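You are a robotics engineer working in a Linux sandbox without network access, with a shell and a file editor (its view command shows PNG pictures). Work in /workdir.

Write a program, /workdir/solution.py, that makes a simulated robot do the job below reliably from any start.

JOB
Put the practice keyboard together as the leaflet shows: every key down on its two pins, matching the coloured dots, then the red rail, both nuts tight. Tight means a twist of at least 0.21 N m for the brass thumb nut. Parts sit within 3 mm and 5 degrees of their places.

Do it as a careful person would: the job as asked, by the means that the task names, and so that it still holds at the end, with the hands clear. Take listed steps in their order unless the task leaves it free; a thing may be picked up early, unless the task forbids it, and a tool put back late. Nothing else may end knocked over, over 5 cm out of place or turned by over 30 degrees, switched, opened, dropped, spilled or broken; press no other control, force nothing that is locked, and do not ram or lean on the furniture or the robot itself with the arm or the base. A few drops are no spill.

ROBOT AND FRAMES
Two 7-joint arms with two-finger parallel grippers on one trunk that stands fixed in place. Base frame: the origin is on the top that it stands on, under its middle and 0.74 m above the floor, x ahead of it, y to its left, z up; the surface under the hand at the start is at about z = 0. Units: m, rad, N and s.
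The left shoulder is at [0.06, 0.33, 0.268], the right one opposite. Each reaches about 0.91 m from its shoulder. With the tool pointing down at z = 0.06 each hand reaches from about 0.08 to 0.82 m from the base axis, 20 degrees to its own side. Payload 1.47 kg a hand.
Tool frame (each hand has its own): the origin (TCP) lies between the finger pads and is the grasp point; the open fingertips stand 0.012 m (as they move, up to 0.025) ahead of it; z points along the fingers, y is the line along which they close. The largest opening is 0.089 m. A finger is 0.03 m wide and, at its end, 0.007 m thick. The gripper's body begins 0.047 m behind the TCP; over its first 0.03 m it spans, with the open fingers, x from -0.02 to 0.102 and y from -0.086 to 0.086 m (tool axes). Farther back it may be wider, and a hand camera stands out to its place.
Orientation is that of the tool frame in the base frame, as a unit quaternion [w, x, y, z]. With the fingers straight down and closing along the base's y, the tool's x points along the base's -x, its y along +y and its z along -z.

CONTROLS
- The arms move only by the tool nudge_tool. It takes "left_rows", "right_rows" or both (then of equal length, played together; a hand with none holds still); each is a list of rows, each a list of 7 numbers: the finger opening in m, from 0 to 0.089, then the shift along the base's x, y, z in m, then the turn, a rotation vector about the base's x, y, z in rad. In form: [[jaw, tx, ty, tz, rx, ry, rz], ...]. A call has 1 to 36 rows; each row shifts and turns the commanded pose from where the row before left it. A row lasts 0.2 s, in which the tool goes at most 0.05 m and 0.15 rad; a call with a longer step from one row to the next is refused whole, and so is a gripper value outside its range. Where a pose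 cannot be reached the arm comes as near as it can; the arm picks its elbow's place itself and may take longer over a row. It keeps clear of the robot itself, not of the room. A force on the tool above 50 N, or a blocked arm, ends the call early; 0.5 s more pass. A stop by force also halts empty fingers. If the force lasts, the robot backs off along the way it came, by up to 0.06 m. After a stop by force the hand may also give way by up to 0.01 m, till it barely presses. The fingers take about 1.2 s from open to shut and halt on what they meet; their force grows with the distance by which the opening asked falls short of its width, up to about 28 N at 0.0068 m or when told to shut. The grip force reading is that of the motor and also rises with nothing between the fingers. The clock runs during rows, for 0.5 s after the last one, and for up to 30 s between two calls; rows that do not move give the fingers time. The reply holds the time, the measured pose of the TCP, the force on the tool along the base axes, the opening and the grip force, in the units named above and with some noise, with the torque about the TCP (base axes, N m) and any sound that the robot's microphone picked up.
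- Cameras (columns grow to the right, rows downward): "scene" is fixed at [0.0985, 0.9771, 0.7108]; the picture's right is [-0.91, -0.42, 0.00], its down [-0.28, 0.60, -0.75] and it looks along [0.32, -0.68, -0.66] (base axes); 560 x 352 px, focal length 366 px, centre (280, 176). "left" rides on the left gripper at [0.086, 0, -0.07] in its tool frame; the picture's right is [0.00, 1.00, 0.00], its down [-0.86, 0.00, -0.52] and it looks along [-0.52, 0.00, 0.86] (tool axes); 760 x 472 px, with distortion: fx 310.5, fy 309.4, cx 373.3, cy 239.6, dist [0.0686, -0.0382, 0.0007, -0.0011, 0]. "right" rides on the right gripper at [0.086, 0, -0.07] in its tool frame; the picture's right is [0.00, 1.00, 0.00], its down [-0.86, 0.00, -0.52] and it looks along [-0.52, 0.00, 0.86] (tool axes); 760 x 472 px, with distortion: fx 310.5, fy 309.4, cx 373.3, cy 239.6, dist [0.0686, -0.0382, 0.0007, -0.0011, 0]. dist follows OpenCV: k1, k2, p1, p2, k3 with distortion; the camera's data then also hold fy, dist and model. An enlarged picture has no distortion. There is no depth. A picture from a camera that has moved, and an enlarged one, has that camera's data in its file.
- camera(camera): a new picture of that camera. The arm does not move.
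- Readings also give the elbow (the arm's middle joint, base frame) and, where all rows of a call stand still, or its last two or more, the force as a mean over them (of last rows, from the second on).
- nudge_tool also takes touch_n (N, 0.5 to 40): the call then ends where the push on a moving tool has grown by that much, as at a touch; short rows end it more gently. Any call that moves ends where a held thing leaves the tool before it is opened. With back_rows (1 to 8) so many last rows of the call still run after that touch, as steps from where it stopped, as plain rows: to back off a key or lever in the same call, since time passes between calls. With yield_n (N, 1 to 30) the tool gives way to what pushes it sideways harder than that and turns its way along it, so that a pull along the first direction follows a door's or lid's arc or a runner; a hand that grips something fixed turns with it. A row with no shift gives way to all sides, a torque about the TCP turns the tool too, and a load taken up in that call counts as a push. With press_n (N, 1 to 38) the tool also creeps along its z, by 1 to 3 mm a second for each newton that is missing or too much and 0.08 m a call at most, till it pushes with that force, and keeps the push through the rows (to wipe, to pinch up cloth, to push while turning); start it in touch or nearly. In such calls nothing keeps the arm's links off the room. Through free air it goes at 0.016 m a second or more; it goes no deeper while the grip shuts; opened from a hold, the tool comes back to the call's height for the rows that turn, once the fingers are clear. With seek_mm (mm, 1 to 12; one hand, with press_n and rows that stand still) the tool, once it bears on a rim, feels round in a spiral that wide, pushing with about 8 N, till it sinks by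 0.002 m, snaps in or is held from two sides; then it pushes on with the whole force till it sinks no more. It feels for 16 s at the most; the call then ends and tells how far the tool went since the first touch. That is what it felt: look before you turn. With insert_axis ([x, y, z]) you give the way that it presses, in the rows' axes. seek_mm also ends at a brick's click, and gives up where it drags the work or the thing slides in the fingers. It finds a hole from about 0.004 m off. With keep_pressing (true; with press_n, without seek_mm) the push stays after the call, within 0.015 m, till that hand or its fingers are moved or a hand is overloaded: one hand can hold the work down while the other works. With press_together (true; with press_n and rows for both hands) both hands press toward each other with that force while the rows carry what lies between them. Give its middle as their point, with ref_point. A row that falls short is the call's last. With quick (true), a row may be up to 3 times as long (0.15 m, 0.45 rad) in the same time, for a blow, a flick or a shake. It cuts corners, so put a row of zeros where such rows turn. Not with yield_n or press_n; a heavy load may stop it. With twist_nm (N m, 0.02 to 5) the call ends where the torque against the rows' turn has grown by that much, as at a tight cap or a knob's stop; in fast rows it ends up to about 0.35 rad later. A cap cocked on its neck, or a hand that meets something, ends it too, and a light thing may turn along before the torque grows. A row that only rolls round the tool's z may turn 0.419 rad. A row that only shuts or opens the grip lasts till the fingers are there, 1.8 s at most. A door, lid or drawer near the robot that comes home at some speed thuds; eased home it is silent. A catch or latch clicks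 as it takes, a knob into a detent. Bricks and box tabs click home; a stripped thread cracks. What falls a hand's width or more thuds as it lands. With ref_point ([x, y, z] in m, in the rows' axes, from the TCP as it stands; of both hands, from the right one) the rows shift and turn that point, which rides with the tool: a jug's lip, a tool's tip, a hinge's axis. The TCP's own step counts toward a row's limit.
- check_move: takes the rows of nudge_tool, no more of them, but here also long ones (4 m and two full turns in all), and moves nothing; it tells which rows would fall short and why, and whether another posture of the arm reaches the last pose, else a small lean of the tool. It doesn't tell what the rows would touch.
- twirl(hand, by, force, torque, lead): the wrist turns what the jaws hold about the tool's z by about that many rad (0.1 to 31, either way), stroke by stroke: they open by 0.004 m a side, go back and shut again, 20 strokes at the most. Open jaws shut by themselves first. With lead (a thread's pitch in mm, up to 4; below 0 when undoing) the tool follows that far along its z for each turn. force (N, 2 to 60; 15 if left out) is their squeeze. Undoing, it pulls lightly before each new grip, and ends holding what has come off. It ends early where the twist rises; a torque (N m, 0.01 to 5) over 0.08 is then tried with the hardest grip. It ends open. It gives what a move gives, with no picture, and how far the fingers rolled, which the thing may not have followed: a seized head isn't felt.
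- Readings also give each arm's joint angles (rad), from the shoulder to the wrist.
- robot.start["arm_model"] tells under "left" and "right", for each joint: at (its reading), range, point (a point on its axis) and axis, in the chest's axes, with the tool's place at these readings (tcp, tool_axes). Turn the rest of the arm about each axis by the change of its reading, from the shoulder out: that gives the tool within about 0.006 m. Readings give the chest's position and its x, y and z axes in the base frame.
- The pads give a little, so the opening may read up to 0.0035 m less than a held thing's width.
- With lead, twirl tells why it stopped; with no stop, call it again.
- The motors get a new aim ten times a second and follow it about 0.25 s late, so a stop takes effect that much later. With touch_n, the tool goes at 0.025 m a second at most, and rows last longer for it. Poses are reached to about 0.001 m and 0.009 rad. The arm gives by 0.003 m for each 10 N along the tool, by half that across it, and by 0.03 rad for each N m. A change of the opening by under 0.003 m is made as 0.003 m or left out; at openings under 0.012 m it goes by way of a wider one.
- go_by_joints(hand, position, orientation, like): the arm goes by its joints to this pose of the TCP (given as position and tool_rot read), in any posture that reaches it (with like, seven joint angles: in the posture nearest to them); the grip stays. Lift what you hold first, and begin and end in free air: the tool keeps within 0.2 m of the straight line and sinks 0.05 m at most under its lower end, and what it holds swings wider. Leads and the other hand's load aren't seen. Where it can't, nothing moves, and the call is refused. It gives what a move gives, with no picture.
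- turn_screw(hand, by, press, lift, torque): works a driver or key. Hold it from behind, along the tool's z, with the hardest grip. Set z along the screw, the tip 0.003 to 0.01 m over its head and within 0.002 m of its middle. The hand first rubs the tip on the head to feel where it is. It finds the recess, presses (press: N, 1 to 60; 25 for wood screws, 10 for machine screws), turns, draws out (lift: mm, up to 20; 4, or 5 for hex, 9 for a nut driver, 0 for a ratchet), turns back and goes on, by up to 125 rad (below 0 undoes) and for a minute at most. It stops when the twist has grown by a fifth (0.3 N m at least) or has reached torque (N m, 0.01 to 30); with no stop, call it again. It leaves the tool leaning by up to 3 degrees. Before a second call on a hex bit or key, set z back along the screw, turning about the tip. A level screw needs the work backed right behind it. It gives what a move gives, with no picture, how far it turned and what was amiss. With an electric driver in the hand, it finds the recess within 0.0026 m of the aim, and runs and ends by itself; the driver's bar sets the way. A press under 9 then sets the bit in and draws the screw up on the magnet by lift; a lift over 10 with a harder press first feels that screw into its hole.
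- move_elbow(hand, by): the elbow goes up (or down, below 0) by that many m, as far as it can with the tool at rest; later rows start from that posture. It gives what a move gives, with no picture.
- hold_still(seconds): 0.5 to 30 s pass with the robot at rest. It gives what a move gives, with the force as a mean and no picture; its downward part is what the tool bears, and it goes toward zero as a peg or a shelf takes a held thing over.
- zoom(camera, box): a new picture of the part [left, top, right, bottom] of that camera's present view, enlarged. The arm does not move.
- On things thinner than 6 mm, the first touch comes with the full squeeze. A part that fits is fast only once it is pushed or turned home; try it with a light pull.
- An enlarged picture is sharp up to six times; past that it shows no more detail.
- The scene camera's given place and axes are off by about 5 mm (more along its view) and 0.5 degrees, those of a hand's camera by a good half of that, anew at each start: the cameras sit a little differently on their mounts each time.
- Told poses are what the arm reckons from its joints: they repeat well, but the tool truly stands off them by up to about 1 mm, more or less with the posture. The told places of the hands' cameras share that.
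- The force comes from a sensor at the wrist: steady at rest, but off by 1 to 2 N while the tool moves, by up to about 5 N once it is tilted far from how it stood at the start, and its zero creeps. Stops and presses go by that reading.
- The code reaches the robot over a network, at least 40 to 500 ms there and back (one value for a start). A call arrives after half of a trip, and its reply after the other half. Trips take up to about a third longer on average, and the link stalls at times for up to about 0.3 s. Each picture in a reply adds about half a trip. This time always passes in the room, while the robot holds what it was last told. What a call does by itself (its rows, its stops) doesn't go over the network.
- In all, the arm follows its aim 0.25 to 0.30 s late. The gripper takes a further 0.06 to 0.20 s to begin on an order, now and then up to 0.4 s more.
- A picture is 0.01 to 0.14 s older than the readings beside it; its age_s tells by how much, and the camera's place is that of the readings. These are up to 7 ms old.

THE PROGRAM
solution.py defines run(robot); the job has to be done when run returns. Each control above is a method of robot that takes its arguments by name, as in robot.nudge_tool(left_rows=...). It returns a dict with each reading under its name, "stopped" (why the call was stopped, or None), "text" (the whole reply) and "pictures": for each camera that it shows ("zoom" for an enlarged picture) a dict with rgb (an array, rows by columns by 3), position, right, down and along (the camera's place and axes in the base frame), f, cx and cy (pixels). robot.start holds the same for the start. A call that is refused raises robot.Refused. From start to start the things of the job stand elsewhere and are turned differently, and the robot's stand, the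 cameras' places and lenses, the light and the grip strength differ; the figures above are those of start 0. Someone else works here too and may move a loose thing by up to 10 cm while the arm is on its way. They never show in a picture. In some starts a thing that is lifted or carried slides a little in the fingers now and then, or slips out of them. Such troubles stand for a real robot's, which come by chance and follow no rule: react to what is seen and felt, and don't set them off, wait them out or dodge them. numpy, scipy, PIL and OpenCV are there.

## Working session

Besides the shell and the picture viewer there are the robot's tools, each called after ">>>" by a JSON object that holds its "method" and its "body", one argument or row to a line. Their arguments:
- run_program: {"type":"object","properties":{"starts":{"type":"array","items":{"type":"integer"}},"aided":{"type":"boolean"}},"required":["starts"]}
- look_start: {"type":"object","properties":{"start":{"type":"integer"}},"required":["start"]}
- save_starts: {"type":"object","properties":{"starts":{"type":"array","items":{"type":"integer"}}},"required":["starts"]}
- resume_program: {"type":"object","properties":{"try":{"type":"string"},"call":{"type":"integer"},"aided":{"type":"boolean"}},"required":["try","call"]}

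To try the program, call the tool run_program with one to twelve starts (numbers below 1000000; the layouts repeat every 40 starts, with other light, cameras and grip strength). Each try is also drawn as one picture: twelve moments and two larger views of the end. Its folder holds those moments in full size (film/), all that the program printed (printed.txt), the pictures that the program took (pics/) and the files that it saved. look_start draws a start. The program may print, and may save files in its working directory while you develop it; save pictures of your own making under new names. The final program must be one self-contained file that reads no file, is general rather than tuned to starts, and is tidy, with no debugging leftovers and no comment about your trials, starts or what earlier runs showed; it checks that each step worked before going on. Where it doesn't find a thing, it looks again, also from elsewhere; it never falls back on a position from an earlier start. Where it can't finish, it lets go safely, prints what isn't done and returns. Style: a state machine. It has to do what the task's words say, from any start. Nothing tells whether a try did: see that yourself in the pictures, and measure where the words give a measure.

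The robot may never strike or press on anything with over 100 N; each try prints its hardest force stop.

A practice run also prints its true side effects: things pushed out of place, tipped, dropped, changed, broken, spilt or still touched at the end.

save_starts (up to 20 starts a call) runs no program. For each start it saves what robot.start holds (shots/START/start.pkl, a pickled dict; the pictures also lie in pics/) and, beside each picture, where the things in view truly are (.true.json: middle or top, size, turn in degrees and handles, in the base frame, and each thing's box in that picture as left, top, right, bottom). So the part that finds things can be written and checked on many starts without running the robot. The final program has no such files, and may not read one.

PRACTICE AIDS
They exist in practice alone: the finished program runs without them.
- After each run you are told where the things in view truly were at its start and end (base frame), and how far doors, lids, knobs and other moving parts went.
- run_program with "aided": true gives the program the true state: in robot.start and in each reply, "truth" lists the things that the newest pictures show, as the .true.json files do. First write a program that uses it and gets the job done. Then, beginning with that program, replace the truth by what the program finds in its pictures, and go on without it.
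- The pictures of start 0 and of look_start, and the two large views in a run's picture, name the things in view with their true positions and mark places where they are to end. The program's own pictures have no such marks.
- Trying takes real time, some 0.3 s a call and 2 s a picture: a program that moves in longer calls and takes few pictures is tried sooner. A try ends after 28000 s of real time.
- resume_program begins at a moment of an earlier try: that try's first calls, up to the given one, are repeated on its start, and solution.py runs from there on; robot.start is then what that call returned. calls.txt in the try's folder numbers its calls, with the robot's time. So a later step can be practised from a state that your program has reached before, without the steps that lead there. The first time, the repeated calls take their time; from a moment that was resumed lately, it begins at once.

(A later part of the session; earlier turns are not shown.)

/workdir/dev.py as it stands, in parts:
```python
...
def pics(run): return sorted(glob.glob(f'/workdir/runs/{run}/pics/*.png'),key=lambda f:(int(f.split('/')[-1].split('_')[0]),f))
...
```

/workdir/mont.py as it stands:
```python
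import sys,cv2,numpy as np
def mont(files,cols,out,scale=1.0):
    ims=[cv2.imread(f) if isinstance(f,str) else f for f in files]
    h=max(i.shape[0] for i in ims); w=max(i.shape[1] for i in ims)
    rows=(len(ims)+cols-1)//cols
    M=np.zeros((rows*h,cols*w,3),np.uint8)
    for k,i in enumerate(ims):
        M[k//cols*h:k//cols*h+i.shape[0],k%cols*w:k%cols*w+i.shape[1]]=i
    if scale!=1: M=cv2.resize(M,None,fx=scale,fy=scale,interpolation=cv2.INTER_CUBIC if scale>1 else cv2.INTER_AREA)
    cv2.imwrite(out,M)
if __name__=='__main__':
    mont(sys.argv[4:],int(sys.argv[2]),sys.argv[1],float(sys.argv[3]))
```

```bash
cd /workdir && cat src/c_vision.py; grep -n -i 'nut\|wheel' src/b_shapes.py
```

```text
# ---------------------------------------------------------------- seeing

def colour_features(rgb):
    rgb = rgb + 4
    return np.stack([rgb.mean(-1), np.log(rgb[..., 0] / rgb[..., 1]), np.log(rgb[..., 1] / rgb[..., 2])], -1)


def likeness(features, material, glare=False):
    """1 for colours within a material's ranges, fading to 0 outside them. Glare makes it paler and brighter."""
    ranges = MATERIALS[material]
    if glare:
        (dark, bright), *tints = ranges
        ranges = [(dark, 1.5 * bright)] + [(min(low, 0.45 * low), max(high, 0.45 * high)) for low, high in tints]
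    low, high = np.float32(ranges).T
    excess = np.maximum(np.maximum(low - features, features - high), 0)
    like = np.exp(-((excess / np.float32((18, 0.07, 0.07))) ** 2).sum(-1))
    return np.maximum(like, likeness(features, "glint")) if glare and material == "brass" else like


def hidden(points, eye, boxes):
    """Which points have one of the boxes between themselves and the eye."""
    out = np.zeros(len(points), bool)
    ray = eye - points
    ray[np.abs(ray) < 1e-9] = 1e-9
    for low, high in boxes:
        a, b = (low + 0.3 * MM - points) / ray, (high - 0.3 * MM - points) / ray
        enter, leave = np.minimum(a, b).max(1), np.maximum(a, b).min(1)
        out |= (enter < leave) & (leave > 0) & (enter < 1)
    return out


class View:
    """One picture of a hand camera."""

    def __init__(self, picture, hand, opening, mount_error):
        self.hand = hand
        self.rgb = cv2.GaussianBlur(np.asarray(picture["rgb"], np.float32), (0, 0), 0.6)
        self.focal = np.array([picture["f"], picture.get("fy", picture["f"])], float)
        self.centre = np.array([picture["cx"], picture["cy"]], float)
        self.distortion = np.array(picture.get("dist", np.zeros(5)), float)
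        self.told = np.eye(4)
        axes = np.array([picture["right"], picture["down"], picture["along"]], float).T
        self.told[:3, :3] = Rotation.from_matrix(axes).as_matrix()
        self.told[:3, 3] = picture["position"]
        self.camera = self.told @ twist(mount_error)
        self.clear = self._clear_of_fingers(opening)

    def pixels(self, points):
        """Where points, given in the camera's frame, lie in the picture."""
        depth = np.maximum(points[..., 2], 1e-3)
        x, y = np.clip(points[..., 0] / depth, -1.7, 1.7), np.clip(points[..., 1] / depth, -1.1, 1.1)
        k1, k2, p1, p2, k3 = self.distortion
        r2 = np.minimum(x * x + y * y, 2.6)
        gain = 1 + r2 * (k1 + r2 * (k2 + r2 * k3))
        bent = np.stack([x * gain + 2 * p1 * x * y + p2 * (r2 + 2 * x * x),
                         y * gain + p1 * (r2 + 2 * y * y) + 2 * p2 * x * y], -1)
        return bent * self.focal + self.centre

    def _clear_of_fingers(self, opening):
        clear = np.ones(self.rgb.shape[:2], np.uint8)
        to_camera = inverse(self.camera) @ self.hand
        inner, tip = opening / 2 / MM, -fingertip(opening) / MM
        finger = grid((-17, 17), (inner + 0.5, inner + 10), tip - 2) + grid((-17, 17), (inner + 0.5, inner + 18), 25)
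        link = grid((-19, 19), (inner + 2, inner + 25), 12) + grid((-19, 19), (min(inner + 2, 22), 62), 50)
        for side, corners in itertools.product((1, -1), (finger, link)):
            outline = self.pixels(apply(to_camera, np.array(corners) * (MM, side * MM, MM)))
            cv2.fillConvexPoly(clear, cv2.convexHull(outline.astype(np.int32)), 0)
        clear[:3], clear[-3:], clear[:, :3], clear[:, -3:] = 0, 0, 0, 0
        return clear.astype(bool)

    def cells(self, pixels):
        rows, columns = self.clear.shape
        return (np.clip(np.rint(pixels[..., 1]).astype(int), 0, rows - 1),
                np.clip(np.rint(pixels[..., 0]).astype(int), 0, columns - 1))

    def shows(self, pixels):
        return self.clear[self.cells(pixels)]

    def colours(self, pixels):
        where = [pixels[..., 1], pixels[..., 0]]
        return np.stack([ndimage.map_coordinates(self.rgb[..., k], where, order=1, mode="nearest") for k in range(3)], -1)

    @lru_cache(maxsize=16)
    def like(self, name, glare=False):
        """Each pixel's likeness to a material."""
        return likeness(colour_features(self.rgb), name, glare)

    def material(self, name, points, glare=False):
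        """For points in the base frame: their likeness to a material, and whether they are in view."""
        cells = self.cells(self.pixels(apply(inverse(self.camera), points)))
        return self.like(name, glare)[cells], self.clear[cells]

    def shows_table(self, points):
        """For points on the table: whether the picture shows its bare top there, and whether they are in view."""
        cells, brightness = self.cells(self.pixels(apply(inverse(self.camera), points))), self.rgb.mean(-1)
        grey = (self.like("table")[cells] > 0.5) & self.clear[cells]
        return grey & (brightness[cells] < 1.3 * np.median(np.r_[brightness[cells][grey], 255])), self.clear[cells]


class Remainder:
    """What a picture shows beyond the known scenery, which is given as rows of a point and a material."""

    def __init__(self, view, scenery):
        self.view = view
        points = apply(inverse(view.camera), scenery[:, :3])
        far_first = np.argsort(-points[:, 2])
        coarse = tuple(index // 4 for index in view.cells(view.pixels(points[far_first])))
        drawn = np.full((*np.array(view.clear.shape) // 4 + 1, 2), (9, MATERIAL_NAMES.index("any")), np.float32)
        drawn[coarse] = np.c_[points[:, 2], scenery[:, 3]][far_first]
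        gap, nearest = ndimage.distance_transform_edt(drawn[..., 0] == 9, return_indices=True)
        drawn[gap < 2] = drawn[tuple(nearest)][gap < 2]
        depth, material = drawn[tuple(np.indices(view.clear.shape) // 4)].transpose(2, 0, 1)
        self.depth = ndimage.maximum_filter(depth, 5)

        # White and black are told from the grey table by how they stand out from it.
        brightness, grey = view.rgb.mean(-1), view.like("table")
        table = ((material == MATERIAL_NAMES.index("table")) & (grey > 0.5) & view.clear)[::8, ::8]
        level = np.where(table, brightness[::8, ::8], np.median(np.r_[brightness[::8, ::8][table], 255]))
        contrast = brightness / cv2.resize(ndimage.median_filter(level, 11), brightness.shape[::-1])
        light, dark = np.clip((contrast - 1.08) / 0.14, 0, 1), np.clip((0.62 - contrast) / 0.14, 0, 1)
        self.likeness = {"table": grey * (1 - light) * (1 - dark), "white": view.like("white", True) * light,
                         "black": np.maximum(view.like("black"), grey * dark),
                         "brass": np.maximum(view.like("shaded brass"), view.like("glint")),
                         "rail": np.maximum(view.like("shaded rail"), 0.85 * view.like("rail", True))}
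        self.explained = np.full(material.shape, 0.5, np.float32)
        for index in np.unique(material):
            there = ndimage.maximum_filter(material == index, 3)
            self.explained = np.maximum(self.explained, self.like(MATERIAL_NAMES[int(index)]) * there)
        self.likeness, self.gains = {name: like.astype(np.float16) for name, like in self.likeness.items()}, {}

    def like(self, name):
        if name in self.likeness:
            return self.likeness[name]
        return np.maximum(self.view.like(name), 0.7 * self.view.like(name, True))

    def gain(self, index, points):
        """For points: how much better a material suits their pixels than the scenery does, and whether they show."""
        points = apply(inverse(self.view.camera), points)
        cells = self.view.cells(self.view.pixels(points))
        shown = self.view.clear[cells] & (points[..., 2] < self.depth[cells] + 0.008)
        if index not in self.gains:
            self.gains[index] = (self.like(MATERIAL_NAMES[index]) - self.explained).astype(np.float16)
        return self.gains[index][cells].astype(float) * shown, shown


def edge_candidates(view, shape, relative, reach, screens):
    """Looks across a shape's outlines for colour steps.

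    `relative` takes the shape into the camera's frame; `screens` are (shape, pose in the
    camera's frame) of things that may hide it. Returns the visible rim rows, their pixels
    and outward directions, and for each the three best steps' offsets and strengths.
    """
    rim, eye = shape.rim, inverse(relative)[:3, 3]
    rim = rim[(unit(eye - rim[:, :3]) * rim[:, 6:9]).sum(1) > 0.1]
    rim = rim[~hidden(rim[:, :3], eye, shape.boxes)]
    for screen, where in screens:
        to_screen = inverse(where)
        rim = rim[~hidden(apply(to_screen @ relative, rim[:, :3]), to_screen[:3, 3], screen.boxes)]
    points = apply(relative, rim[:, :3])
    at = view.pixels(points)
    along = view.pixels(apply(relative, rim[:, :3] + MM * rim[:, 3:6])) - at
    inward = view.pixels(apply(relative, rim[:, :3] + MM * np.cross(rim[:, 6:9], rim[:, 3:6]))) - at
    across = unit(along)[:, ::-1] * (1, -1)
    depth = (inward * across).sum(1)
    across *= -np.sign(depth)[:, None]
    keep = view.shows(at) & view.shows(at + 2 * across) & (np.abs(depth) * rim[:, 10] / MM > 2.4)
    rim, at, along, across, points = rim[keep], at[keep], along[keep], across[keep], points[keep]
    if not len(rim):
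        return rim, at, across, np.zeros((0, 3)), np.zeros((0, 3))

    limit = np.maximum(reach * view.focal[0] / points[:, 2], 1.5)
    offsets = np.arange(-int(2 * limit.max()) - 6, int(2 * limit.max()) + 7) / 2
    line = at[:, None] + offsets[:, None] * across[:, None]
    profile = np.mean([view.colours(line + shift * along[:, None]) for shift in (-0.6, 0, 0.6)], 0)
    step = np.linalg.norm(profile[:, 6:-2] - profile[:, 2:-6], axis=-1)
    level = (profile[:, 6:-2] + profile[:, 2:-6]).mean(-1) / 2 + 25
    inside = np.zeros_like(step)
    for index in np.unique(rim[:, 9]):
        rows = rim[:, 9] == index
        inside[rows] = likeness(colour_features(profile[rows, :-8]), MATERIAL_NAMES[int(index)], True)
    before, here, after = step[:, :-2], step[:, 1:-1], step[:, 2:]
    place = offsets[5:-5] + 0.25 * (before - after) / np.minimum(before - 2 * here + after, -1e-6)
    strength = np.clip((here / level[:, 1:-1] - 0.06) / 0.3, 0, 1) * (0.1 + 0.9 * inside[:, 1:-1])
    strength *= (here >= before) & (here > after) & (np.abs(place) <= limit[:, None])
    best = np.argsort(-strength, 1)[:, :3]
    return rim, at, across, np.take_along_axis(place, best, 1), np.take_along_axis(strength, best, 1)


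def align(views, shape, relatives, spread, reach, screens=()):
    """Finds the parameters that lay a shape's outlines on the pictures' edges.

    `relatives(parameters)` gives the shape's pose in each view's camera frame, and `spread`
    how far each parameter is expected to lie from zero. Blur and shadow may swell each
    material's outline a little. Returns the parameters and, for the points of the upper
    outlines that were in view, whether each met an edge and whether it runs crosswise.
    """
    size, materials = len(spread), np.unique(shape.rim[:, 9])
    spread = np.r_[spread, np.full(len(materials), 0.25 * MM)]
    values = np.zeros(len(spread))
    for window in (reach, 0.6 * reach, min(0.35 * reach, 1.5 * MM), 1.0 * MM):
        values[size:] = 0
        now = relatives(values[:size])
        nudged = [relatives(values[:size] + 1e-5 * axis) for axis in np.eye(size)]
        found = []
        for k, view in enumerate(views):
            others = [(screen, inverse(view.camera) @ where) for screen, where in screens]
            rim, at, across, place, strength = edge_candidates(view, shape, now[k], window, others)
            slopes = [((view.pixels(apply(other[k], rim[:, :3])) - at) * across).sum(1) / 1e-5 for other in nudged]
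            scale = view.focal[0] / apply(now[k], rim[:, :3])[:, 2]
            slopes += [scale * (rim[:, 9] == material) for material in materials]
            upper = rim[:, 6:9] @ (view.camera @ now[k])[2, :3] > 0.6
            found.append((np.array(slopes).T, place, strength, scale, upper, np.abs(rim[:, 3]) < 0.7))
        slopes, place, strength, scale, upper, crosswise = (np.concatenate(column) for column in zip(*found))
        if upper.sum() < 8:
            return values[:size], np.zeros(1, bool), np.ones(1, bool)
        change = np.zeros(len(spread))
        for narrowing in (0.7, 0.7, 0.55, 0.45, 0.35, 0.35):
            width = np.maximum(narrowing * window * scale, 0.55)[:, None]
            miss = place - (slopes @ change)[:, None]
            vote = strength * np.exp(-0.5 * (miss / width) ** 2)
            vote /= vote.sum(1, keepdims=True) + 0.15
            vote *= np.where(upper, 1.0, 0.3)[:, None]
            normal = (slopes.T * vote.sum(1)) @ slopes + np.diag(spread ** -2.0)
            change = np.linalg.solve(normal, slopes.T @ (vote * place).sum(1) - values / spread ** 2)
        values = values + change
    near = np.abs(place - (slopes @ change)[:, None]) < np.maximum(0.45 * MM * scale, 0.9)[:, None]
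    return values[:size], (near & (strength > 0.2)).any(1)[upper], crosswise[upper]


@dataclass(eq=False)
class Sighting:
    kind: str
    pose: np.ndarray
    share: float = 0.0      # of the outline points in view, those that met an edge
    ends: float = 0.0       # the same for the outlines that run crosswise
    count: int = 0          # outline points in view
    colour: float = 0.0     # how well the colours agree
    astray: bool = False    # toppled, or lying on something

    @property
    def merit(self):
        return self.share * self.colour * self.count

    @property
    def middle(self):
        return apply(self.pose, SHAPES[self.kind].middle)


LYING = (0.01, 0.01, 0.0003, 0.002, 0.002, 0.08)    # spread of a thing flat on the table


def colour_match(view, shape, poses, least_shown, glare=False):
    """How well a shape's colour marks agree with the picture, for each of many poses."""
    score, shown, total = np.ones(len(poses)), 0, 0
    for points, material, expected in shape.marks:
        placed = np.einsum("nij,pj->npi", poses[:, :3, :3], points) + poses[:, None, :3, 3]
        like, seen = view.material(material, placed, glare and expected)
        agreement = (((like if expected else 1 - like) * seen).sum(1) + 0.07) / (seen.sum(1) + 0.1)
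        score *= agreement if expected else 0.4 + 0.6 * agreement
        if expected:
            shown, total = shown + seen.sum(1), total + len(points)
    return score * (shown >= least_shown * total)


def refit(view, kind, guess, spread=LYING, reach=4 * MM, screens=(), glare=True):
    """Fits a part, starting from a guess of its pose in the base frame."""
    shape, start = SHAPES[kind], inverse(view.camera) @ guess
    values, met, crosswise = align([view], shape, lambda six: [start @ twist(six)], spread, reach, screens)
    fitted = guess @ twist(values)
    colour = colour_match(view, shape, fitted[None], 0.3, glare)[0]
    return Sighting(kind, fitted, met.mean(), met[crosswise].sum() / max(crosswise.sum(), 1), len(met), colour)


def search(view, kind, guess, offsets, spread, screens=(), enough=0.8):
    """Fits a part from a guess, and from guesses beside it if that does not fit well."""
    best = refit(view, kind, guess, spread, screens=screens)
    if min(best.share, best.ends + 0.2) < enough:
        tries = [refit(view, kind, guess @ offset, spread, screens=screens) for offset in offsets]
        other = max(tries, key=lambda seen: (seen.share + seen.ends) * (seen.count > 0.6 * best.count))
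        other = refit(view, kind, other.pose, spread, screens=screens)
        best = other if other.share + other.ends > best.share + best.ends + 0.2 else best
    return best


def rough_poses(view, kind, centre, radius, most):
    """The best few poses, by colour alone, of a part that lies within `radius` of `centre`."""
    shape = SHAPES[kind]
    marks = [(points, material) for points, material, expected in shape.marks if expected]
    points, material = marks[0]
    anchor = points.mean(0)
    steps = np.arange(-radius, radius, 2.5 * MM)
    cells = np.stack(np.meshgrid(centre[0] + steps, centre[1] + steps, anchor[2]), -1)[:, :, 0]
    like, seen = view.material(material, cells)
    like = cv2.blur((like * seen).astype(np.float32), (3, 3))
    cells = cells[like > 0.62]
    yaws = np.arange(0, 2 * np.pi, 0.03) if kind != "nut" else np.zeros(1)
    turns = np.array([pose(yaw=yaw) @ pose(-anchor) for yaw in yaws])
    probes = [(p[k] - anchor, m) for p, m in marks[::-1] for k in (-1, 0, len(p) // 2)][:7]

    def sift(batch):
        cell, turn = (index.ravel() for index in np.meshgrid(batch, np.arange(len(yaws))))
        misses = np.zeros(len(cell))
        for offset, name in probes:
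            like, seen = view.material(name, cells[cell] + (turns[:, :3, :3] @ offset)[turn])
            misses += np.where(seen, 1 - like, 0.3)
            cell, turn, misses = cell[misses < 1.3], turn[misses < 1.3], misses[misses < 1.3]
        return cell, turn, misses

    batches = np.array_split(np.arange(len(cells)), len(cells) // 1000 + 1)
    cell, turn, misses = (np.concatenate(column) for column in zip(*map(sift, batches)))
    best = np.argsort(misses)[:60000]
    poses = turns[turn[best]]
    if not len(poses):
        return []
    poses[:, :3, 3] += cells[cell[best]]
    scores, out = colour_match(view, shape, poses, 0.7), []
    while len(out) < most and scores.max() > 0.3:
        out.append(poses[scores.argmax()])
        off = apply(inverse(out[-1]), poses[:, :3, 3])
        parallel = poses[:, :3, 0] @ out[-1][:3, 0] > 0.9
        scores[parallel & (np.abs(off[:, 0]) < 0.03) & (np.linalg.norm(off[:, 1:], axis=1) < 0.012)] = 0
    return out


def detect(view, kind, centre=None, radius=0.5):
    """All parts of one kind that the picture shows lying on the table, the surest first."""
    centre = view.camera[:2, 3] if centre is None else centre
    most = {"black": 14, "nut": 8}.get(kind, 4)
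    out = []
    for guess in rough_poses(view, kind, centre, radius, most):
        seen = refit(view, kind, guess, reach=7 * MM, glare=False)
        out.append(refit(view, kind, flat(seen.pose), reach=3 * MM, glare=False))
    return sorted(out, key=lambda seen: -seen.merit)


def evidence(remainders, skin, poses, strictness=1.0):
    """For each of many poses: how much of a part's skin shows what nothing else explains, and how much could."""
    gained, possible = np.zeros(len(poses)), np.full(len(poses), 1e-6)
    for index in np.unique(skin[:, 6]):
        patch, turns = skin[skin[:, 6] == index], poses[:, :3, :3].transpose(0, 2, 1)
        points, normals = patch[:, :3] @ turns + poses[:, None, :3, 3], patch[:, 3:6] @ turns
        for remainder in remainders:
            facing = np.maximum((unit(remainder.view.camera[:3, 3] - points) * normals).sum(-1), 0)
            gain, shown = remainder.gain(int(index), points)
            gained += (facing * np.maximum(gain, -strictness)).sum(1)
            possible += (facing * shown).sum(1) / 2
    return gained, possible


def find_anyhow(remainders, kind, points):
    """The pose, any way up and through some of these points, in which a part best explains some remainders.

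    The sighting's colour is the share of the part that the pictures bear out, less if its
    surroundings look the same; its count is that area.
    """
    shape, chance = SHAPES[kind], np.random.default_rng(0)
    materials = shape.skin[:, 6].astype(int)
    main = np.flatnonzero(np.bincount(materials) > 0.08 * len(materials))
    gain, shown = np.sum([np.max([each.gain(index, points) for index in main], 0) for each in remainders], 0)
    points = points[gain > 0.2 * np.maximum(shown, 2)]
    if len(points) < 3:
        return Sighting(kind, np.eye(4))
    rarity = np.bincount(materials)[materials] ** -0.4     # small features tell most about the way it lies
    skin = chance.permutation(shape.skin[np.searchsorted(np.cumsum(rarity), np.arange(0.5, 400) / 400 * rarity.sum())])
    skin[:, :3] -= shape.middle + 0.8 * MM * skin[:, 3:6]
    size = np.ptp(shape.corners, axis=0)

    def best_of(poses, strictness=1.0):
        return poses[evidence(remainders, skin, np.array(poses), strictness)[0].argmax()]

    def polish(best, scales, strictness=1.0):
        for scale in scales:
            steps = chance.normal(size=(160, 6)) * (chance.random((160, 6)) < 0.5) * scale
            poses = best @ twists(steps * (0.05 * size[0], 0.003, 0.003, 0.25, 0.006 / size[0], 0.006 / size[0]))
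            lowest = (poses[:, 2, :3] @ skin[:, :3].T).min(1) + poses[:, 2, 3]
            poses[:, 2, 3] -= lowest * (lowest < 0.012)     # it rests on the table, unless it lies on something
            best = best_of(poses, strictness)
        return best

    a, b = points[chance.integers(len(points), size=(2, 8000))]
    x, y, z = (b - a).T
    angles = np.c_[np.arctan2(y, x), np.arctan2(-z, np.hypot(x, y)), chance.uniform(0, 2 * np.pi, len(a))]
    poses = twists(np.c_[a, Rotation.from_euler("ZYX", angles).as_rotvec()])
    scores, starts = evidence(remainders, skin[:60], poses, 0.1)[0], []
    for _ in range(4):
        starts.append(poses[scores.argmax()])
        scores[np.linalg.norm(a - starts[-1][:3, 3], axis=1) < 0.04] = -np.inf
    axis = best_of([polish(start, (2, 2, 1.5, 1.5, 1), 0.2) for start in starts], 0.4)
    turned = [axis @ pose(yaw=yaw, roll=roll) for yaw, roll, _ in grid((0, np.pi), np.arange(4) * np.pi / 2, 0)]
    if kind == "nut":
        tilts = grid(np.arange(6) * np.pi / 3, (0.7, np.pi / 2), 0) + grid(0, (0, np.pi), 0)
        turned = [pose(axis[:3, 3], *angles) for angles in tilts]
    best = best_of([polish(start, (1.5, 1, 1, 0.7, 0.5, 0.3), 0.7) for start in turned])
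    best = polish(best, (0.7, 0.5, 0.3, 0.2, 0.15))
    beside = [pose(apply(pose(yaw=heading(best)), offset)) @ best
              for offset in grid((-size[0] - 0.008, size[0] + 0.008), 0, 0) + grid(0, (-0.035, 0.035), 0)]
    gained, possible = evidence(remainders, skin, np.array([best, *beside]))
    share = (gained[0] - 1.5 * np.maximum(gained[1:], 0).mean()) / possible[0]
    area = gained[0] * len(shape.skin) / len(skin)
    if kind == "rail" and best[2, 2] < 0:
        best = best @ pose(roll=np.pi)
    if kind == "nut":
        best = pose(best[:3, 3], np.arctan2(best[1, 2], best[0, 2]), np.arccos(np.clip(best[2, 2], -1, 1)))
    return Sighting(kind, best @ pose(-shape.middle), count=area, colour=share, astray=True)


def find_mount_error(views, frames):
    """How a camera truly sits on its hand, from the frame's poses as some of its views showed them.

    Returns that error, the frame's pose, and the share of its outlines that then fit in all views.
    """
    shape, guess = SHAPES["frame"], flat(next(iter(frames.values())))
    spread = np.array([0.003] * 3 + [0.006] * 3 + [0.01, 0.01, 0.0005, 0.001, 0.001, 0.03])
    points = shape.rim[::20, :3]
    shown = {view: view.pixels(apply(inverse(view.camera) @ frame, points)) for view, frame in frames.items()}

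    def relatives(values):
        return [inverse(view.told @ twist(values[:6])) @ guess @ twist(values[6:]) for view in views]

    def misses(values):
        off = [(view.pixels(apply(relative, points)) - shown[view])[view.shows(shown[view])].ravel()
               for view, relative in zip(views, relatives(values)) if view in shown]
        return np.concatenate([*off, values / spread])

    rough = least_squares(misses, np.zeros(12), x_scale=spread, loss="soft_l1").x
    change, met, _ = align(views, shape, lambda values: relatives(rough + values), spread, 3 * MM)
    values = rough + change
    return values[:6], guess @ twist(values[6:]), met.mean()

151:WHEEL_RADIUS = 13.7
249:def nut_shape():
250:    """A knurled wheel that stands on a hub."""
252:    shape.disc(0, 0, 16, WHEEL_RADIUS, "brass", 32)
257:    shape.lathe([(3, 0), (7, 0), (WHEEL_RADIUS, 6.5), (WHEEL_RADIUS, 16), (3, 16)], "brass")
263:SHAPES.update(black=black_key_shape(), rail=rail_shape(), nut=nut_shape(), frame=frame_shape(), dots=dots_shape())
```

```bash
cd /workdir && sed -n 1,148p src/b_shapes.py | head -150; sed -n 245,265p src/b_shapes.py; cat x_log.py | head -80
```

```text
# ---------------------------------------------------------------- the parts' shapes

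# Ranges of brightness, log(red / green) and log(green / blue).
MATERIALS = {
    "white": ((105, 300), (-0.06, 0.10), (-0.05, 0.17)),
    "wood": ((55, 300), (0.02, 0.30), (0.20, 0.72)),
    "brown": ((15, 170), (0.25, 0.7), (0.0, 0.7)),
    "black": ((0, 62), (-0.2, 0.2), (-0.2, 0.2)),
    "lead": ((15, 125), (-0.3, 0.12), (-0.3, 0.2)),
    "table": ((40, 300), (-0.16, 0.05), (-0.16, 0.10)),
    "brass": ((45, 240), (0.10, 0.45), (0.62, 2.2)),
    "shaded brass": ((30, 300), (0.0, 0.62), (0.6, 9)),
    "glint": ((190, 300), (-0.03, 0.2), (0.11, 9)),
    "rail": ((45, 200), (0.68, 1.5), (-0.05, 0.36)),
    "shaded rail": ((20, 200), (0.62, 2.5), (-0.1, 0.4)),
    "green felt": ((25, 190), (-1.1, -0.36), (0.18, 0.7)),
    "red felt": ((45, 200), (0.72, 1.7), (-0.15, 0.3)),
    "red": ((60, 200), (0.85, 1.9), (-0.1, 0.4)),
    "orange": ((80, 230), (0.30, 0.72), (0.75, 2.4)),
    "yellow": ((90, 240), (-0.05, 0.20), (0.95, 3.5)),
    "green": ((65, 210), (-1.4, -0.5), (0.55, 1.4)),
    "cyan": ((80, 240), (-2.5, -0.5), (-0.2, 0.15)),
    "blue": ((55, 210), (-0.8, -0.15), (-1.2, -0.5)),
    "purple": ((65, 230), (0.45, 1.2), (-1.4, -0.55)),
    "pink": ((110, 250), (0.22, 0.58), (-0.34, -0.05)),
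    "any": ((0, 300), (-9, 9), (-9, 9)),
}
COLOURS = ["red", "orange", "yellow", "green", "cyan", "blue", "purple", "pink"]


def shaded(ranges):
    """A colour's ranges, widened to take in its darker and deeper look in shadow."""
    (dark, bright), *tints = ranges
    return [(0.4 * dark, bright)] + [(min(low, 1.5 * low), max(high, 1.5 * high)) for low, high in tints]


MATERIALS.update({f"shaded {colour}": shaded(MATERIALS[colour]) for colour in COLOURS})
MATERIAL_NAMES = list(MATERIALS)
UP = (0, 0, 1)


class Shape:
    """A rigid part, given in mm: outlines of its faces, colour marks and solid boxes."""

    def __init__(self):
        self.rim = np.zeros((0, 11))    # point, tangent, face normal, material, face breadth
        self.marks = []                 # (points on top, material, expected or not)
        self.boxes = []                 # (low corner, high corner)
        self.skin = np.zeros((0, 7))    # all over the boxes: point, normal, material
        self.corners = np.zeros((0, 3))     # a few points along the boxes' edges

    def _add_rim(self, points, tangents, normal, material, breadth):
        rows = np.zeros((len(points), 11))
        rows[:, :3], rows[:, 3:6], rows[:, 6:9] = points * MM, tangents, normal
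        rows[:, 9], rows[:, 10] = MATERIAL_NAMES.index(material), breadth * MM
        self.rim = np.vstack([self.rim, rows])

    def face(self, corners, material, breadth, skip=()):
        """A flat face; its corners run anticlockwise as seen from outside."""
        corners = np.array(corners, float)
        following = np.roll(corners, -1, 0)
        normal = unit(np.cross(corners, following).sum(0))
        for side, (a, b) in enumerate(zip(corners, following)):
            length = np.linalg.norm(b - a)
            if length < 3 or side in skip:
                continue
            count = int(max(3, length / 5))
            margin = min(0.35, 2.5 / length)
            share = np.linspace(margin, 1 - margin, count)[:, None]
            self._add_rim(a + share * (b - a), unit(b - a), normal, material, breadth)

    def top(self, x0, x1, y0, y1, z, material, skip=()):
        corners = [(x0, y0, z), (x1, y0, z), (x1, y1, z), (x0, y1, z)]
        self.face(corners, material, min(x1 - x0, y1 - y0), skip)

    def flank(self, x0, x1, y, z0, z1, side, material):
        """An upright face that looks along +y (side 1) or -y (side -1)."""
        corners = [(x0, y, z0), (x0, y, z1), (x1, y, z1), (x1, y, z0)]
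        self.face(corners[::side], material, z1 - z0)

    def disc(self, x, y, z, radius, material, count=16):
        angle = np.arange(count) * 2 * np.pi / count
        ring = np.c_[np.cos(angle), np.sin(angle), 0 * angle]
        self._add_rim((x, y, z) + radius * ring, np.cross(UP, ring), UP, material, 2 * radius)

    def mark(self, points, material, expected=True):
        self.marks.append((np.array(points, float) * MM, material, expected))

    def box(self, x0, x1, y0, y1, z0, z1, material):
        low, high = np.array([x0, y0, z0]) * MM, np.array([x1, y1, z1]) * MM
        self.boxes.append((low, high))
        self.corners = np.vstack([self.corners, np.array(grid(np.linspace(x0, x1, 5), (y0, y1), (z0, z1))) * MM])
        steps = [np.linspace(a, b, int((b - a) / 0.0025) + 2) for a, b in zip(low, high)]
        for axis, (end, way) in itertools.product(range(3), ((0, -1), (-1, 1))):
            points = grid(*(values[end] if k == axis else values for k, values in enumerate(steps)))
            rest = np.r_[way * np.eye(3)[axis], MATERIAL_NAMES.index(material)]
            self.skin = np.vstack([self.skin, np.c_[points, np.tile(rest, (len(points), 1))]])
        outside = self.skin[:, :3] + 0.5 * MM * self.skin[:, 3:6]
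        self.skin = self.skin[~np.any([within(outside, *box) for box in self.boxes], 0)]

    def lathe(self, profile, material):
        """A round body, from the (radius, z) corners of its outline, from the bottom up."""
        for (r0, z0), (r1, z1) in zip(profile, profile[1:]):
            length = np.hypot(r1 - r0, z1 - z0)
            shares = np.arange(0.5, round(length / 2)) / round(length / 2)
            for radius, z in zip(r0 + shares * (r1 - r0), z0 + shares * (z1 - z0)):
                count = int(radius * length / len(shares) * 1.25)
                rows = [MM * ring(radius, z, count), ring(z1 - z0, r0 - r1, count) / length]
                self.skin = np.vstack([self.skin, np.c_[np.hstack(rows), np.full(count, MATERIAL_NAMES.index(material))]])
            self.corners = np.vstack([self.corners, MM * ring(r1, z1)])

    def paint(self, x0, x1, y0, y1, z0, z1, material):
        chosen = within(self.skin[:, :3] / MM, (x0, y0, z0), (x1, y1, z1))
        self.skin[chosen, 6] = MATERIAL_NAMES.index(material)

    def roof(self, where):
        """Points all over the upper side of the shape at a pose."""
        return apply(where, self.skin[self.skin[:, 3:6] @ where[2, :3] > 0.3, :3])

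    @property
    def middle(self):
        return (self.corners.min(0) + self.corners.max(0)) / 2


def within(points, low, high):
    return ((points >= low) & (points <= high)).all(-1)


def grid(xs, ys, zs):
    return list(itertools.product(np.atleast_1d(xs), np.atleast_1d(ys), np.atleast_1d(zs)))


def ring(radius, z, count=8, centre=(0, 0)):
    angle = np.arange(count) * 2 * np.pi / count
    return np.c_[centre[0] + radius * np.cos(angle), centre[1] + radius * np.sin(angle), np.full(count, z)]


# The frame, in mm: x from its front to its back, y to the left, z up from the table.
NOTES = ["C", "D", "E", "F", "G", "A", "B", "top C"]
HEAD_Y = 82.25 - 23.5 * np.arange(8)
LANE_Y = np.r_[94 - 14.1 * (np.arange(5) + 0.5), 23.5 - 94 / 7 * (np.arange(7) + 0.5), -82.25]
WHITE_Y, BLACK_Y = LANE_Y[[0, 2, 4, 5, 7, 9, 11, 12]], LANE_Y[[1, 3, 6, 8, 10]]
WHITE_WIDTH = [12.9] * 3 + [12.23] * 4 + [22.3]
BLACK_WIDTH = 11.8
DOTS_X, WHITE_FRONT_X, BLACK_FRONT_X, WHITE_PIN_X, BLACK_PIN_X = -139.6, -104.2, -58.2, 16.9, 33.9
FELT_Z, FRONT_TIP_Z, PIN_TIP_Z, CHEEK_Z = 30.0, 38.7, 61.5, 57.0
PIN_TIPS = MM * np.array(grid(WHITE_FRONT_X, HEAD_Y, FRONT_TIP_Z) + grid(BLACK_FRONT_X, BLACK_Y, FRONT_TIP_Z)
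        shape.paint(x - 3.2, x + 3.2, -3, 3, -1, 15, "black")
    return shape


def nut_shape():
    """A knurled wheel that stands on a hub."""
    shape = Shape()
    shape.disc(0, 0, 16, WHEEL_RADIUS, "brass", 32)
    shape.disc(0, 0, 16, 3.1, "any", 12)
    shape.mark(ring(9, 16), "brass")
    shape.mark(ring(27, 16), "brass", expected=False)
    shape.mark([(0, 0, 16)], "brass", expected=False)
    shape.lathe([(3, 0), (7, 0), (WHEEL_RADIUS, 6.5), (WHEEL_RADIUS, 16), (3, 16)], "brass")
    shape.boxes = [MM * np.array([(-x, -y, 6), (x, y, 16)]) for x, y in ((13, 4), (9.7, 9.7), (4, 13))]
    return shape


SHAPES = {note: white_key_shape(i) for i, note in enumerate(NOTES)}
SHAPES.update(black=black_key_shape(), rail=rail_shape(), nut=nut_shape(), frame=frame_shape(), dots=dots_shape())


import time
np.set_printoptions(suppress=True,linewidth=200,precision=2)
def f6(T): v=step_between(np.eye(4),T); return "["+" ".join(f"{x*1e3:.1f}" for x in v[:3])+" | "+" ".join(f"{x*1e3:.0f}" for x in v[3:])+"]"
def rpy(T): return np.degrees(Rotation.from_matrix(T[:3,:3]).as_euler('ZYX')).round(0)
def extra(r): return [l for l in r['text'].split('\n') if not l.startswith(('left_','right_','chest','t:','truth','stops so far','stopped in','left joints','right joints'))]
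LOG=open('log.txt','w')
def log(*a): print(*a,file=LOG,flush=True)
class Counting:
    def __init__(s,r): s.r=r; s.n=0; s.p=0; s.start=r.start; s.Refused=r.Refused; s.t=0; s.truth=None; s.grip=0
    def __getattr__(s,name):
        f=getattr(s.r,name)
        def g(**k):
            s.n+=1
            try: out=f(**k)
            except s.Refused as e: log('      ! REFUSED',name,e); raise
            s.t=out.get('t',s.t); s.grip=max(s.grip,out.get('left_gripper_force',0),out.get('right_gripper_force',0))
            if name=='camera':
                s.p+=1; s.truth=out.get('truth')
                for t in s.truth or []:
                    key=(t['name'],tuple(np.round(np.array(t['centre'])*100)),round(t['tilt']/10))
                    if t['tilt']>=3 and key not in SEEN and CUR[1].held is None and 'leaflet' not in t['name']: SEEN.add(key); log('      ? tilted',s.p+2,t['name'],t['centre'],t['yaw'],t['tilt'])
            if name=='check_move' and 'every row is in reach' not in out: log('      ~ check',out['text'][:170].replace('\n',' '))
            if name=='go_by_joints': log('      ~ joints',np.round(out[k['hand']+'_joint angles'],1))
            if name not in('camera','zoom','check_move') and (extra(out) or out['stopped']): log('      !',s.n,name,(out['stopped'] or '').split('; the comm')[0][:110],[e[:200] for e in extra(out)],np.round(out[CUR[1].arm.name+'_position'],3))
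            return out
        return g
def _wrap():
    global refit,detect,search,find_mount_error,find_anyhow
    r0,d0,s0,m0,a0=refit,detect,search,find_mount_error,find_anyhow; quiet=[0]
    def say(w,kind,guess,s): log(f'    p{CUR[0].p+2} {w} {kind} {f6(inverse(guess)@s.pose)} sh {s.share:.2f} e {s.ends:.2f} n {s.count} col {s.colour:.2f}')
    def refit(view,kind,guess,*a,**k):
        s=r0(view,kind,guess,*a,**k)
        if not quiet[0] and not (SEQ and SEQ[-1] in('locate','hunt','calibrate')): say('fit',kind,guess,s)
        return s
    def search(view,kind,guess,*a,**k):
        quiet[0]+=1; s=s0(view,kind,guess,*a,**k); quiet[0]-=1; (SEQ[-1]=='calibrate' and s.share>.72) or say('search',kind,guess,s); return s
    def find_anyhow(views,kind,points):
        s=a0(views,kind,points); log(f'    p{CUR[0].p+2} anyhow {kind}',(s.middle*1e3).round(0),rpy(s.pose) if kind!='nut' else f'az {np.degrees(np.arctan2(s.pose[1,2],s.pose[0,2])):.0f} tilt {np.degrees(np.arccos(np.clip(s.pose[2,2],-1,1))):.0f}',f'{s.colour:.2f} {s.count:.0f}'); return s
    def find_mount_error(*a):
        out=m0(*a); log('    mount',out[0]*1e3,f6(out[1]),out[2],len(a[0])); return out
    def detect(view,kind,centre=None,radius=.5,*a,**k):
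        quiet[0]+=1; out=d0(view,kind,centre,radius,*a,**k); quiet[0]-=1
        if centre is not None: log(f'    p{CUR[0].p+2} detect {kind}',' ; '.join(f'{f6(s.pose)} {s.share:.2f} {s.count} {s.colour:.2f}' for s in out[:6] if s.share>.4))
        return out
    for st in State:
        def mk(f,name):
            def g(self):
                a=self.arm; SEQ.append(name)
                log(f'{name} call {self.robot.n} t {self.robot.t}',self.step.name,a.name,'elbow z',a.reading('elbow')[2],a.reading('joint angles').round(1))
                if name=='hunt':
                    import pickle; pickle.dump(dict(p=self.robot.p+3,loose=[(s.kind,s.pose,s.astray) for s in self.loose],frame=self.frame,lead=self.leads[-1],fit=[s.fitted for s in self.steps],foreign=self.foreign,mount={b.name:b.mount_error for b in self.arms}),open(f'hunt{self.robot.n}.pkl','wb'))
                if name=='choose':
                    import pickle,zlib; open(f'state{self.robot.n}.z','wb').write(zlib.compress(pickle.dumps(dict(p=self.robot.p+3,loose=[(s.kind,s.pose,s.share,s.ends,s.count,s.colour,s.astray) for s in self.loose],frame=self.frame,leads=self.leads,fit=[s.fitted for s in self.steps],foreign=self.foreign,viewed=self.viewed,bare=self.bare,field=self.field,unfound=self.unfound,arm=self.arm.name,mount={b.name:b.mount_error for b in self.arms}))))
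                n0=self.robot.n
                out=f(self); a=self.arm
                if name=='hunt':
                    H=pickle.load(open(f'hunt{n0}.pkl','rb')); H.update(q=self.robot.p+3,truth=self.robot.truth,found=[(s.kind,s.pose,s.astray) for s in self.loose]); pickle.dump(H,open(f'hunt{n0}.pkl','wb'))
                    for t in self.robot.truth or []:
                        if 'nut' in t['name'] and self.step.kind=='nut': log('      ? truth nut',t['centre'],t['yaw'],t['tilt'])
                if name=='survey': log('    '+' ; '.join(f'{s.kind} {s.pose[0,3]:.3f} {s.pose[1,3]:.3f} {np.degrees(heading(s.pose)):.0f} {s.share:.2f} {s.colour:.2f}' for s in self.loose))
                if name in('survey','hunt'): log('    missing',dict(self.missing()),'astray',[s.kind for s in self.loose if s.astray])
                if name in('choose','locate') and out in(State.LOCATE,State.GRASP,State.PUSH): p=self.plan; g=p.grasp; log(f'    plan {p.part.kind} {p.arm.name} cost {p.cost:.2f} open {p.opening:.4f} w {g.width:.4f} along {g.along:.3f} roll {p.roll} q {g.quarter} left {np.degrees(np.arccos(min(g.lying[2,2],1))) if g.width else 0:.0f} {g.stroke if not g.width else str()}',p.hand[:3,3].round(3)*1e3,rpy(p.hand),'SHIFT' if p.seat is None else '')
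                if name in('lower','grasp','carry','tighten','handover','shift'): log('    F',a.reading('force'),a.reading('ft_torque'),'w',a.opening,'held',f6(self.plan.grasp.hand@self.held) if self.held is not None else '',f'short {getattr(self,"short",0)*1e3:.1f}' if name=='lower' else '',out.name)
                if name=='tighten': log('    pushes',*PUSH); PUSH.clear()
                if name=='inspect': log('    off',np.abs(self.off[:,:2]).max(0)*1e3,(self.off[:,2].min()*1e3).round(1),(self.off[:,2].max()*1e3).round(1),out.name)
                return out
            return g
        setattr(Assembly,st.name.lower(),mk(getattr(Assembly,st.name.lower()),st.name.lower()))
_follow=Arm.follow
def follow(self,poses,**k):
    ok=_follow(self,poses,**k)
    if 'press_n' in k: log('      ~ stir',f6(inverse(poses[-1])@self.hand),self.reading('force'))
    if 'twist_nm' in k: PUSH.append(int(round(np.linalg.norm(self.reading('force')[:2]))))
    if not ok and not self.reply['stopped'] and 'press_n' not in k: log('      ~ miss',self.name,f6(inverse(poses[-1])@self.hand),self.reading('force'))
    return ok
Arm.follow=follow
PUSH=[];CUR=[];SEQ=[];SEEN=set()
_wrap()
def run(robot):
```

```bash
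cd /workdir && grep -H 'nut' runs/*/log.txt | grep -E 'tilted|truth nut|anyhow nut' | cut -c1-150 | head -90; cat t12.py; python3 - <<'E'
from t14 import *
from mont import mont
import cv2
P=pics('044_start79')
ims=[]
for i,(x,y) in ((117,(371,318)),(125,(283,188)),(126,(375,238)),(127,(378,236)),(128,(376,305)),(129,(376,305))):
    im=cv2.imread(P[i]); ims.append(cv2.resize(im[y-45:y+45,x-45:x+45],None,fx=5,fy=5,interpolation=cv2.INTER_CUBIC))
mont(ims,3,'v/a.png',1)
E
```

```text
runs/028_start0/log.txt:    p197 anyhow nut [171. -76.   9.] [-25.   0.   3.] 0.53 282
runs/028_start0/log.txt:    p209 anyhow nut [500. 217.  10.] [161.   0.   9.] 0.12 32
runs/028_start0/log.txt:    p217 anyhow nut [503. 215.  11.] [-119.    0.   11.] 0.38 85
runs/028_start0/log.txt:    p221 anyhow nut [501. 217.  13.] [155.   0.  26.] 0.14 57
runs/028_start0/log.txt:    p238 anyhow nut [501. 217.  16.] [176.   0.  58.] 0.15 30
runs/028_start0/log.txt:    p242 anyhow nut [503. 215.  12.] [162.   0.  19.] 0.16 61
runs/028_start0/log.txt:    p250 anyhow nut [ 270. -429.   41.] [-150.    0.   40.] 0.47 151
runs/028_start0/log.txt:    p254 anyhow nut [0. 0. 8.] [0. 0. 0.] 0.00 0
runs/028_start0/log.txt:    p262 anyhow nut [500. 216.  17.] [-176.    0.   42.] 0.10 20
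runs/028_start0/log.txt:    p266 anyhow nut [499. 215.  14.] [152.   0.  33.] 0.23 68
runs/028_start0/log.txt:    p280 anyhow nut [501. 218.  11.] [161.   0.  16.] 0.13 53
runs/028_start0/log.txt:    p288 anyhow nut [ 329. -446.   26.] [-180.    0.   74.] 0.59 268
runs/028_start0/log.txt:    p292 anyhow nut [0. 0. 8.] [0. 0. 0.] 0.00 0
runs/028_start0/log.txt:    p300 anyhow nut [502. 214.   9.] [-48.   0.   4.] 0.09 16
runs/028_start0/log.txt:    p304 anyhow nut [502. 216.  13.] [180.   0.  22.] 0.11 32
runs/028_start0/log.txt:    p318 anyhow nut [500. 215.  15.] [80.  0. 89.] 0.00 0
runs/028_start0/log.txt:    p326 anyhow nut [ 273. -437.   30.] [-136.    0.   47.] 0.53 188
runs/028_start0/log.txt:    p330 anyhow nut [0. 0. 8.] [0. 0. 0.] 0.00 0
runs/028_start0/log.txt:    p338 anyhow nut [501. 218.  15.] [-159.    0.   83.] 0.03 5
runs/028_start0/log.txt:    p342 anyhow nut [500. 215.  13.] [155.   0.  27.] 0.15 43
runs/028_start0/log.txt:    p350 anyhow nut [502. 217.  17.] [176.   0.  72.] -0.02 -3
runs/028_start0/log.txt:    p358 anyhow nut [ 315. -416.   61.] [150.  -0.  35.] 0.68 283
runs/028_start0/log.txt:    p362 anyhow nut [0. 0. 8.] [0. 0. 0.] 0.00 0
runs/028_start0/log.txt:    p370 anyhow nut [501. 220.  10.] [-126.    0.   10.] 0.12 28
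runs/028_start0/log.txt:    p374 anyhow nut [502. 217.  13.] [171.   0.  22.] 0.20 79
runs/028_start0/log.txt:    p388 anyhow nut [425. 165.  27.] [11.  0. 28.] 0.87 5
runs/028_start0/log.txt:    p402 anyhow nut [500. 217.  13.] [179.   0.  21.] 0.11 35
runs/029_start0/log.txt:    p39 anyhow nut [ 361. -221.   12.] az -81 tilt 157 0.83 329
runs/029_start0/log.txt:    p43 anyhow nut [ 361. -221.   12.] az -97 tilt 156 0.84 660
runs/029_start0/log.txt:      ? truth nut [0.358, -0.221, 0.008] 15.0 0
runs/029_start0/log.txt:      ? tilted 44 brass thumb nut [0.355, -0.228, 0.013] -3.0 90
runs/029_start0/log.txt:    p47 anyhow nut [ 356. -229.   14.] az 81 tilt 93 0.53 135
runs/029_start0/log.txt:    p51 anyhow nut [ 357. -229.   14.] az 84 tilt 93 0.61 314
runs/029_start0/log.txt:      ? truth nut [0.355, -0.228, 0.013] -3.0 90
runs/029_start0/log.txt:    p55 anyhow nut [ 362. -220.   13.] az 172 tilt 156 0.84 339
runs/029_start0/log.txt:    p59 anyhow nut [ 362. -221.   13.] az 149 tilt 153 0.84 677
runs/029_start0/log.txt:      ? truth nut [0.36, -0.219, 0.008] 0.0 0
runs/029_start0/log.txt:      ? tilted 60 brass thumb nut [0.356, -0.22, 0.013] -5.0 90
runs/029_start0/log.txt:    p63 anyhow nut [ 357. -220.   14.] az -104 tilt 93 0.54 143
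runs/029_start0/log.txt:    p67 anyhow nut [ 357. -220.   14.] az -99 tilt 93 0.59 326
runs/029_start0/log.txt:      ? truth nut [0.356, -0.22, 0.013] -5.0 90
runs/029_start0/log.txt:    p71 anyhow nut [ 362. -219.   13.] az -23 tilt 149 0.85 333
runs/029_start1/log.txt:    p33 anyhow nut [ 60. 175.  15.] az 123 tilt 132 0.89 355
runs/029_start1/log.txt:    p37 anyhow nut [ 60. 175.  15.] az 136 tilt 133 0.86 690
runs/029_start1/log.txt:      ? truth nut [0.057, 0.177, 0.008] 43.0 0
runs/029_start1/log.txt:      ? truth nut [0.119, 0.18, 0.008] 52.0 0
runs/029_start1/log.txt:    p41 anyhow nut [0. 0. 8.] az 0 tilt 0 0.00 0
runs/029_start1/log.txt:      ? truth nut [0.028, 0.226, 0.008] 43.0 0
runs/029_start1/log.txt:      ? tilted 53 brass thumb nut [0.014, 0.177, 0.008] -79.0 180
runs/029_start1/log.txt:    p56 anyhow nut [0. 0. 8.] az 0 tilt 0 0.00 0
runs/029_start1/log.txt:      ? truth nut [0.014, 0.177, 0.008] -79.0 180
runs/029_start1/log.txt:    p66 anyhow nut [ 377. -517.   14.] az 101 tilt 139 0.44 47
runs/029_start1/log.txt:    p70 anyhow nut [ 448. -542.    8.] az -171 tilt 178 0.29 69
runs/029_start1/log.txt:    p74 anyhow nut [ 450. -545.   15.] az 144 tilt 111 0.20 88
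runs/029_start1/log.txt:      ? truth nut [0.014, 0.177, 0.008] -79.0 180
runs/029_start1/log.txt:      ? truth nut [0.119, 0.18, 0.008] 52.0 0
runs/029_start1/log.txt:    p78 anyhow nut [ 450. -541.   14.] az 150 tilt 92 0.39 75
runs/029_start1/log.txt:    p82 anyhow nut [ 448. -543.   15.] az 119 tilt 115 0.15 80
runs/029_start1/log.txt:      ? truth nut [0.014, 0.177, 0.008] -79.0 180
runs/029_start1/log.txt:    p86 anyhow nut [ 448. -540.    8.] az -36 tilt 180 0.40 125
runs/029_start1/log.txt:    p90 anyhow nut [ 448. -541.   13.] az -99 tilt 67 0.28 143
runs/029_start1/log.txt:      ? truth nut [0.014, 0.177, 0.008] -79.0 180
runs/029_start1/log.txt:    p94 anyhow nut [ 450. -539.   15.] az 150 tilt 101 0.22 53
runs/029_start1/log.txt:    p98 anyhow nut [ 448. -543.   13.] az -120 tilt 68 0.15 85
runs/029_start1/log.txt:      ? truth nut [0.014, 0.177, 0.008] -79.0 180
runs/029_start1/log.txt:    p102 anyhow nut [ 445. -543.    9.] az 38 tilt 175 0.37 118
runs/029_start1/log.txt:    p106 anyhow nut [ 447. -541.   13.] az -105 tilt 68 0.31 157
runs/029_start1/log.txt:      ? truth nut [0.014, 0.177, 0.008] -79.0 180
runs/029_start1/log.txt:      ? truth nut [0.119, 0.18, 0.008] 52.0 0
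runs/029_start1/log.txt:    p110 anyhow nut [ 446. -543.   12.] az -128 tilt 160 0.38 119
runs/029_start1/log.txt:    p114 anyhow nut [ 447. -541.   10.] az -156 tilt 170 0.38 244
runs/029_start1/log.txt:      ? truth nut [0.014, 0.177, 0.008] -79.0 180
runs/029_start1/log.txt:    p118 anyhow nut [ 445. -544.   13.] az -116 tilt 71 0.25 60
runs/029_start1/log.txt:    p122 anyhow nut [ 446. -545.   13.] az -119 tilt 70 0.14 72
runs/029_start1/log.txt:      ? truth nut [0.014, 0.177, 0.008] -79.0 180
runs/029_start1/log.txt:    p132 anyhow nut [ 309. -507.   10.] az 166 tilt 29 0.56 42
runs/029_start1/log.txt:    p136 anyhow nut [ 381. -522.   14.] az 36 tilt 78 0.46 28
runs/029_start1/log.txt:      ? truth nut [0.014, 0.177, 0.008] -79.0 180
runs/029_start1/log.txt:    p142 anyhow nut [ 305. -139.   13.] az -164 tilt 150 0.87 344
runs/029_start1/log.txt:    p146 anyhow nut [ 304. -140.   13.] az 160 tilt 155 0.87 697
runs/029_start1/log.txt:      ? truth nut [0.014, 0.177, 0.008] -79.0 180
runs/029_start1/log.txt:    p150 anyhow nut [ 312. -141.   15.] az 151 tilt 103 0.68 206
runs/029_start1/log.txt:    p154 anyhow nut [ 313. -141.   14.] az 152 tilt 96 0.72 407
runs/029_start1/log.txt:      ? truth nut [0.014, 0.177, 0.008] -79.0 180
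runs/029_start1/log.txt:    p158 anyhow nut [ 303. -143.   13.] az 152 tilt 152 0.88 356
runs/029_start1/log.txt:    p162 anyhow nut [ 303. -142.   13.] az 177 tilt 156 0.87 704
runs/029_start1/log.txt:      ? truth nut [0.014, 0.177, 0.008] -79.0 180
runs/029_start1/log.txt:    p166 anyhow nut [ 311. -141.   14.] az 146 tilt 94 0.73 194
runs/029_start1/log.txt:    p170 anyhow nut [ 312. -141.   14.] az 159 tilt 94 0.76 413
runs/029_start1/log.txt:      ? truth nut [0.014, 0.177, 0.008] -79.0 180
from dev import *
from mont import mont
import re,time
class Fake:
    def __init__(s,st): s.start=st; s.Refused=RuntimeError
def overlay(v,seen,scale=2,half=110):
    im=cv2.resize(np.clip(v.rgb,0,255).astype(np.uint8)[...,::-1],None,fx=scale,fy=scale,interpolation=cv2.INTER_CUBIC)
    sh=S.SHAPES[seen.kind]
    for lo,hi in sh.boxes:
        c=np.array(S.grid(*zip(lo,hi))); px=(v.pixels(S.apply(S.inverse(v.camera)@seen.pose,c))+.5)*scale-.5
        for i in range(8):
            for b in(1,2,4):
                if i&b==0: cv2.line(im,tuple((px[i]*16).astype(int)),tuple((px[i|b]*16).astype(int)),(0,255,0) if i&1 and (i|b)&1 else (255,0,255),1,cv2.LINE_AA,4)
    u=v.pixels(S.apply(S.inverse(v.camera),seen.middle)); u=np.clip(u,half,np.array([760,472])-half).astype(int)
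    return im[(u[1]-half)*scale:(u[1]+half)*scale,(u[0]-half)*scale:(u[0]+half)*scale]
def rpy(T): return np.degrees(S.Rotation.from_matrix(T[:3,:3]).as_euler('ZYX')).round(1)
if __name__=='__main__':
  ims=[]
  for st,line,nfit in((1,182,5),(2,71,1),(7,360,12),(9,224,7)):
    run=f'025_start{st}'; L=open(f'runs/{run}/log.txt').read().split('\n'); P=pics(run)
    m=[np.array(re.search(r'\[(.*?)\]',l).group(1).split(),float)*1e-3 for l in L if 'mount' in l]; mount={'right':m[0],'left':m[1]}
    last=max(int(x) for l in L[:line] for x in re.findall(r'^    p(\d+) ',l))
    A=S.Assembly(Fake(pickle.load(open(f'shots/{st}/start.pkl','rb'))))
    def survey(first):
        A.loose=[]; V=[view(f,mount=mount[f.split('_')[-1][:-4]]) for f in P[first:first+8]]
        for v in V: A.take_stock(v,['dots',*A.needed()])
        A.frame=([S.flat(s.pose) for s in A.loose if s.kind=='dots']+[A.frame])[0]; A.loose=[s for s in A.loose if s.kind!='dots']; return V
    survey(3); A.map_table()
    for s in A.steps[:nfit]: s.fitted=True
    first=next(i for i in range(last+1,len(P)) if abs(loadpic(P[i])['position'][2]-.46)<.004 and abs(loadpic(P[i+1])['position'][2]-.46)<.004)
    V=survey(first); print(run,A.missing(),[(s.kind,round(s.share,2),round(s.colour,2)) for s in A.loose if s.share<.82])
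    for kind in [*A.missing(),'nut','rail']:
        t=time.time(); seen=A.find_missing(V,A.viewed,[kind]); print('  ',kind,seen.middle.round(4),rpy(seen.pose),f'{seen.colour:.2f} {seen.count:.0f} {time.time()-t:.1f}s')
        if kind in A.missing() or seen.count>200:
            for v in sorted(V,key=lambda v:np.linalg.norm(v.pixels(S.apply(S.inverse(v.camera),seen.middle))-(380,200)))[:2 if kind in A.missing() else 1]: ims.append(overlay(v,seen,2,95))
  mont(ims,4,'v/a.png')
```

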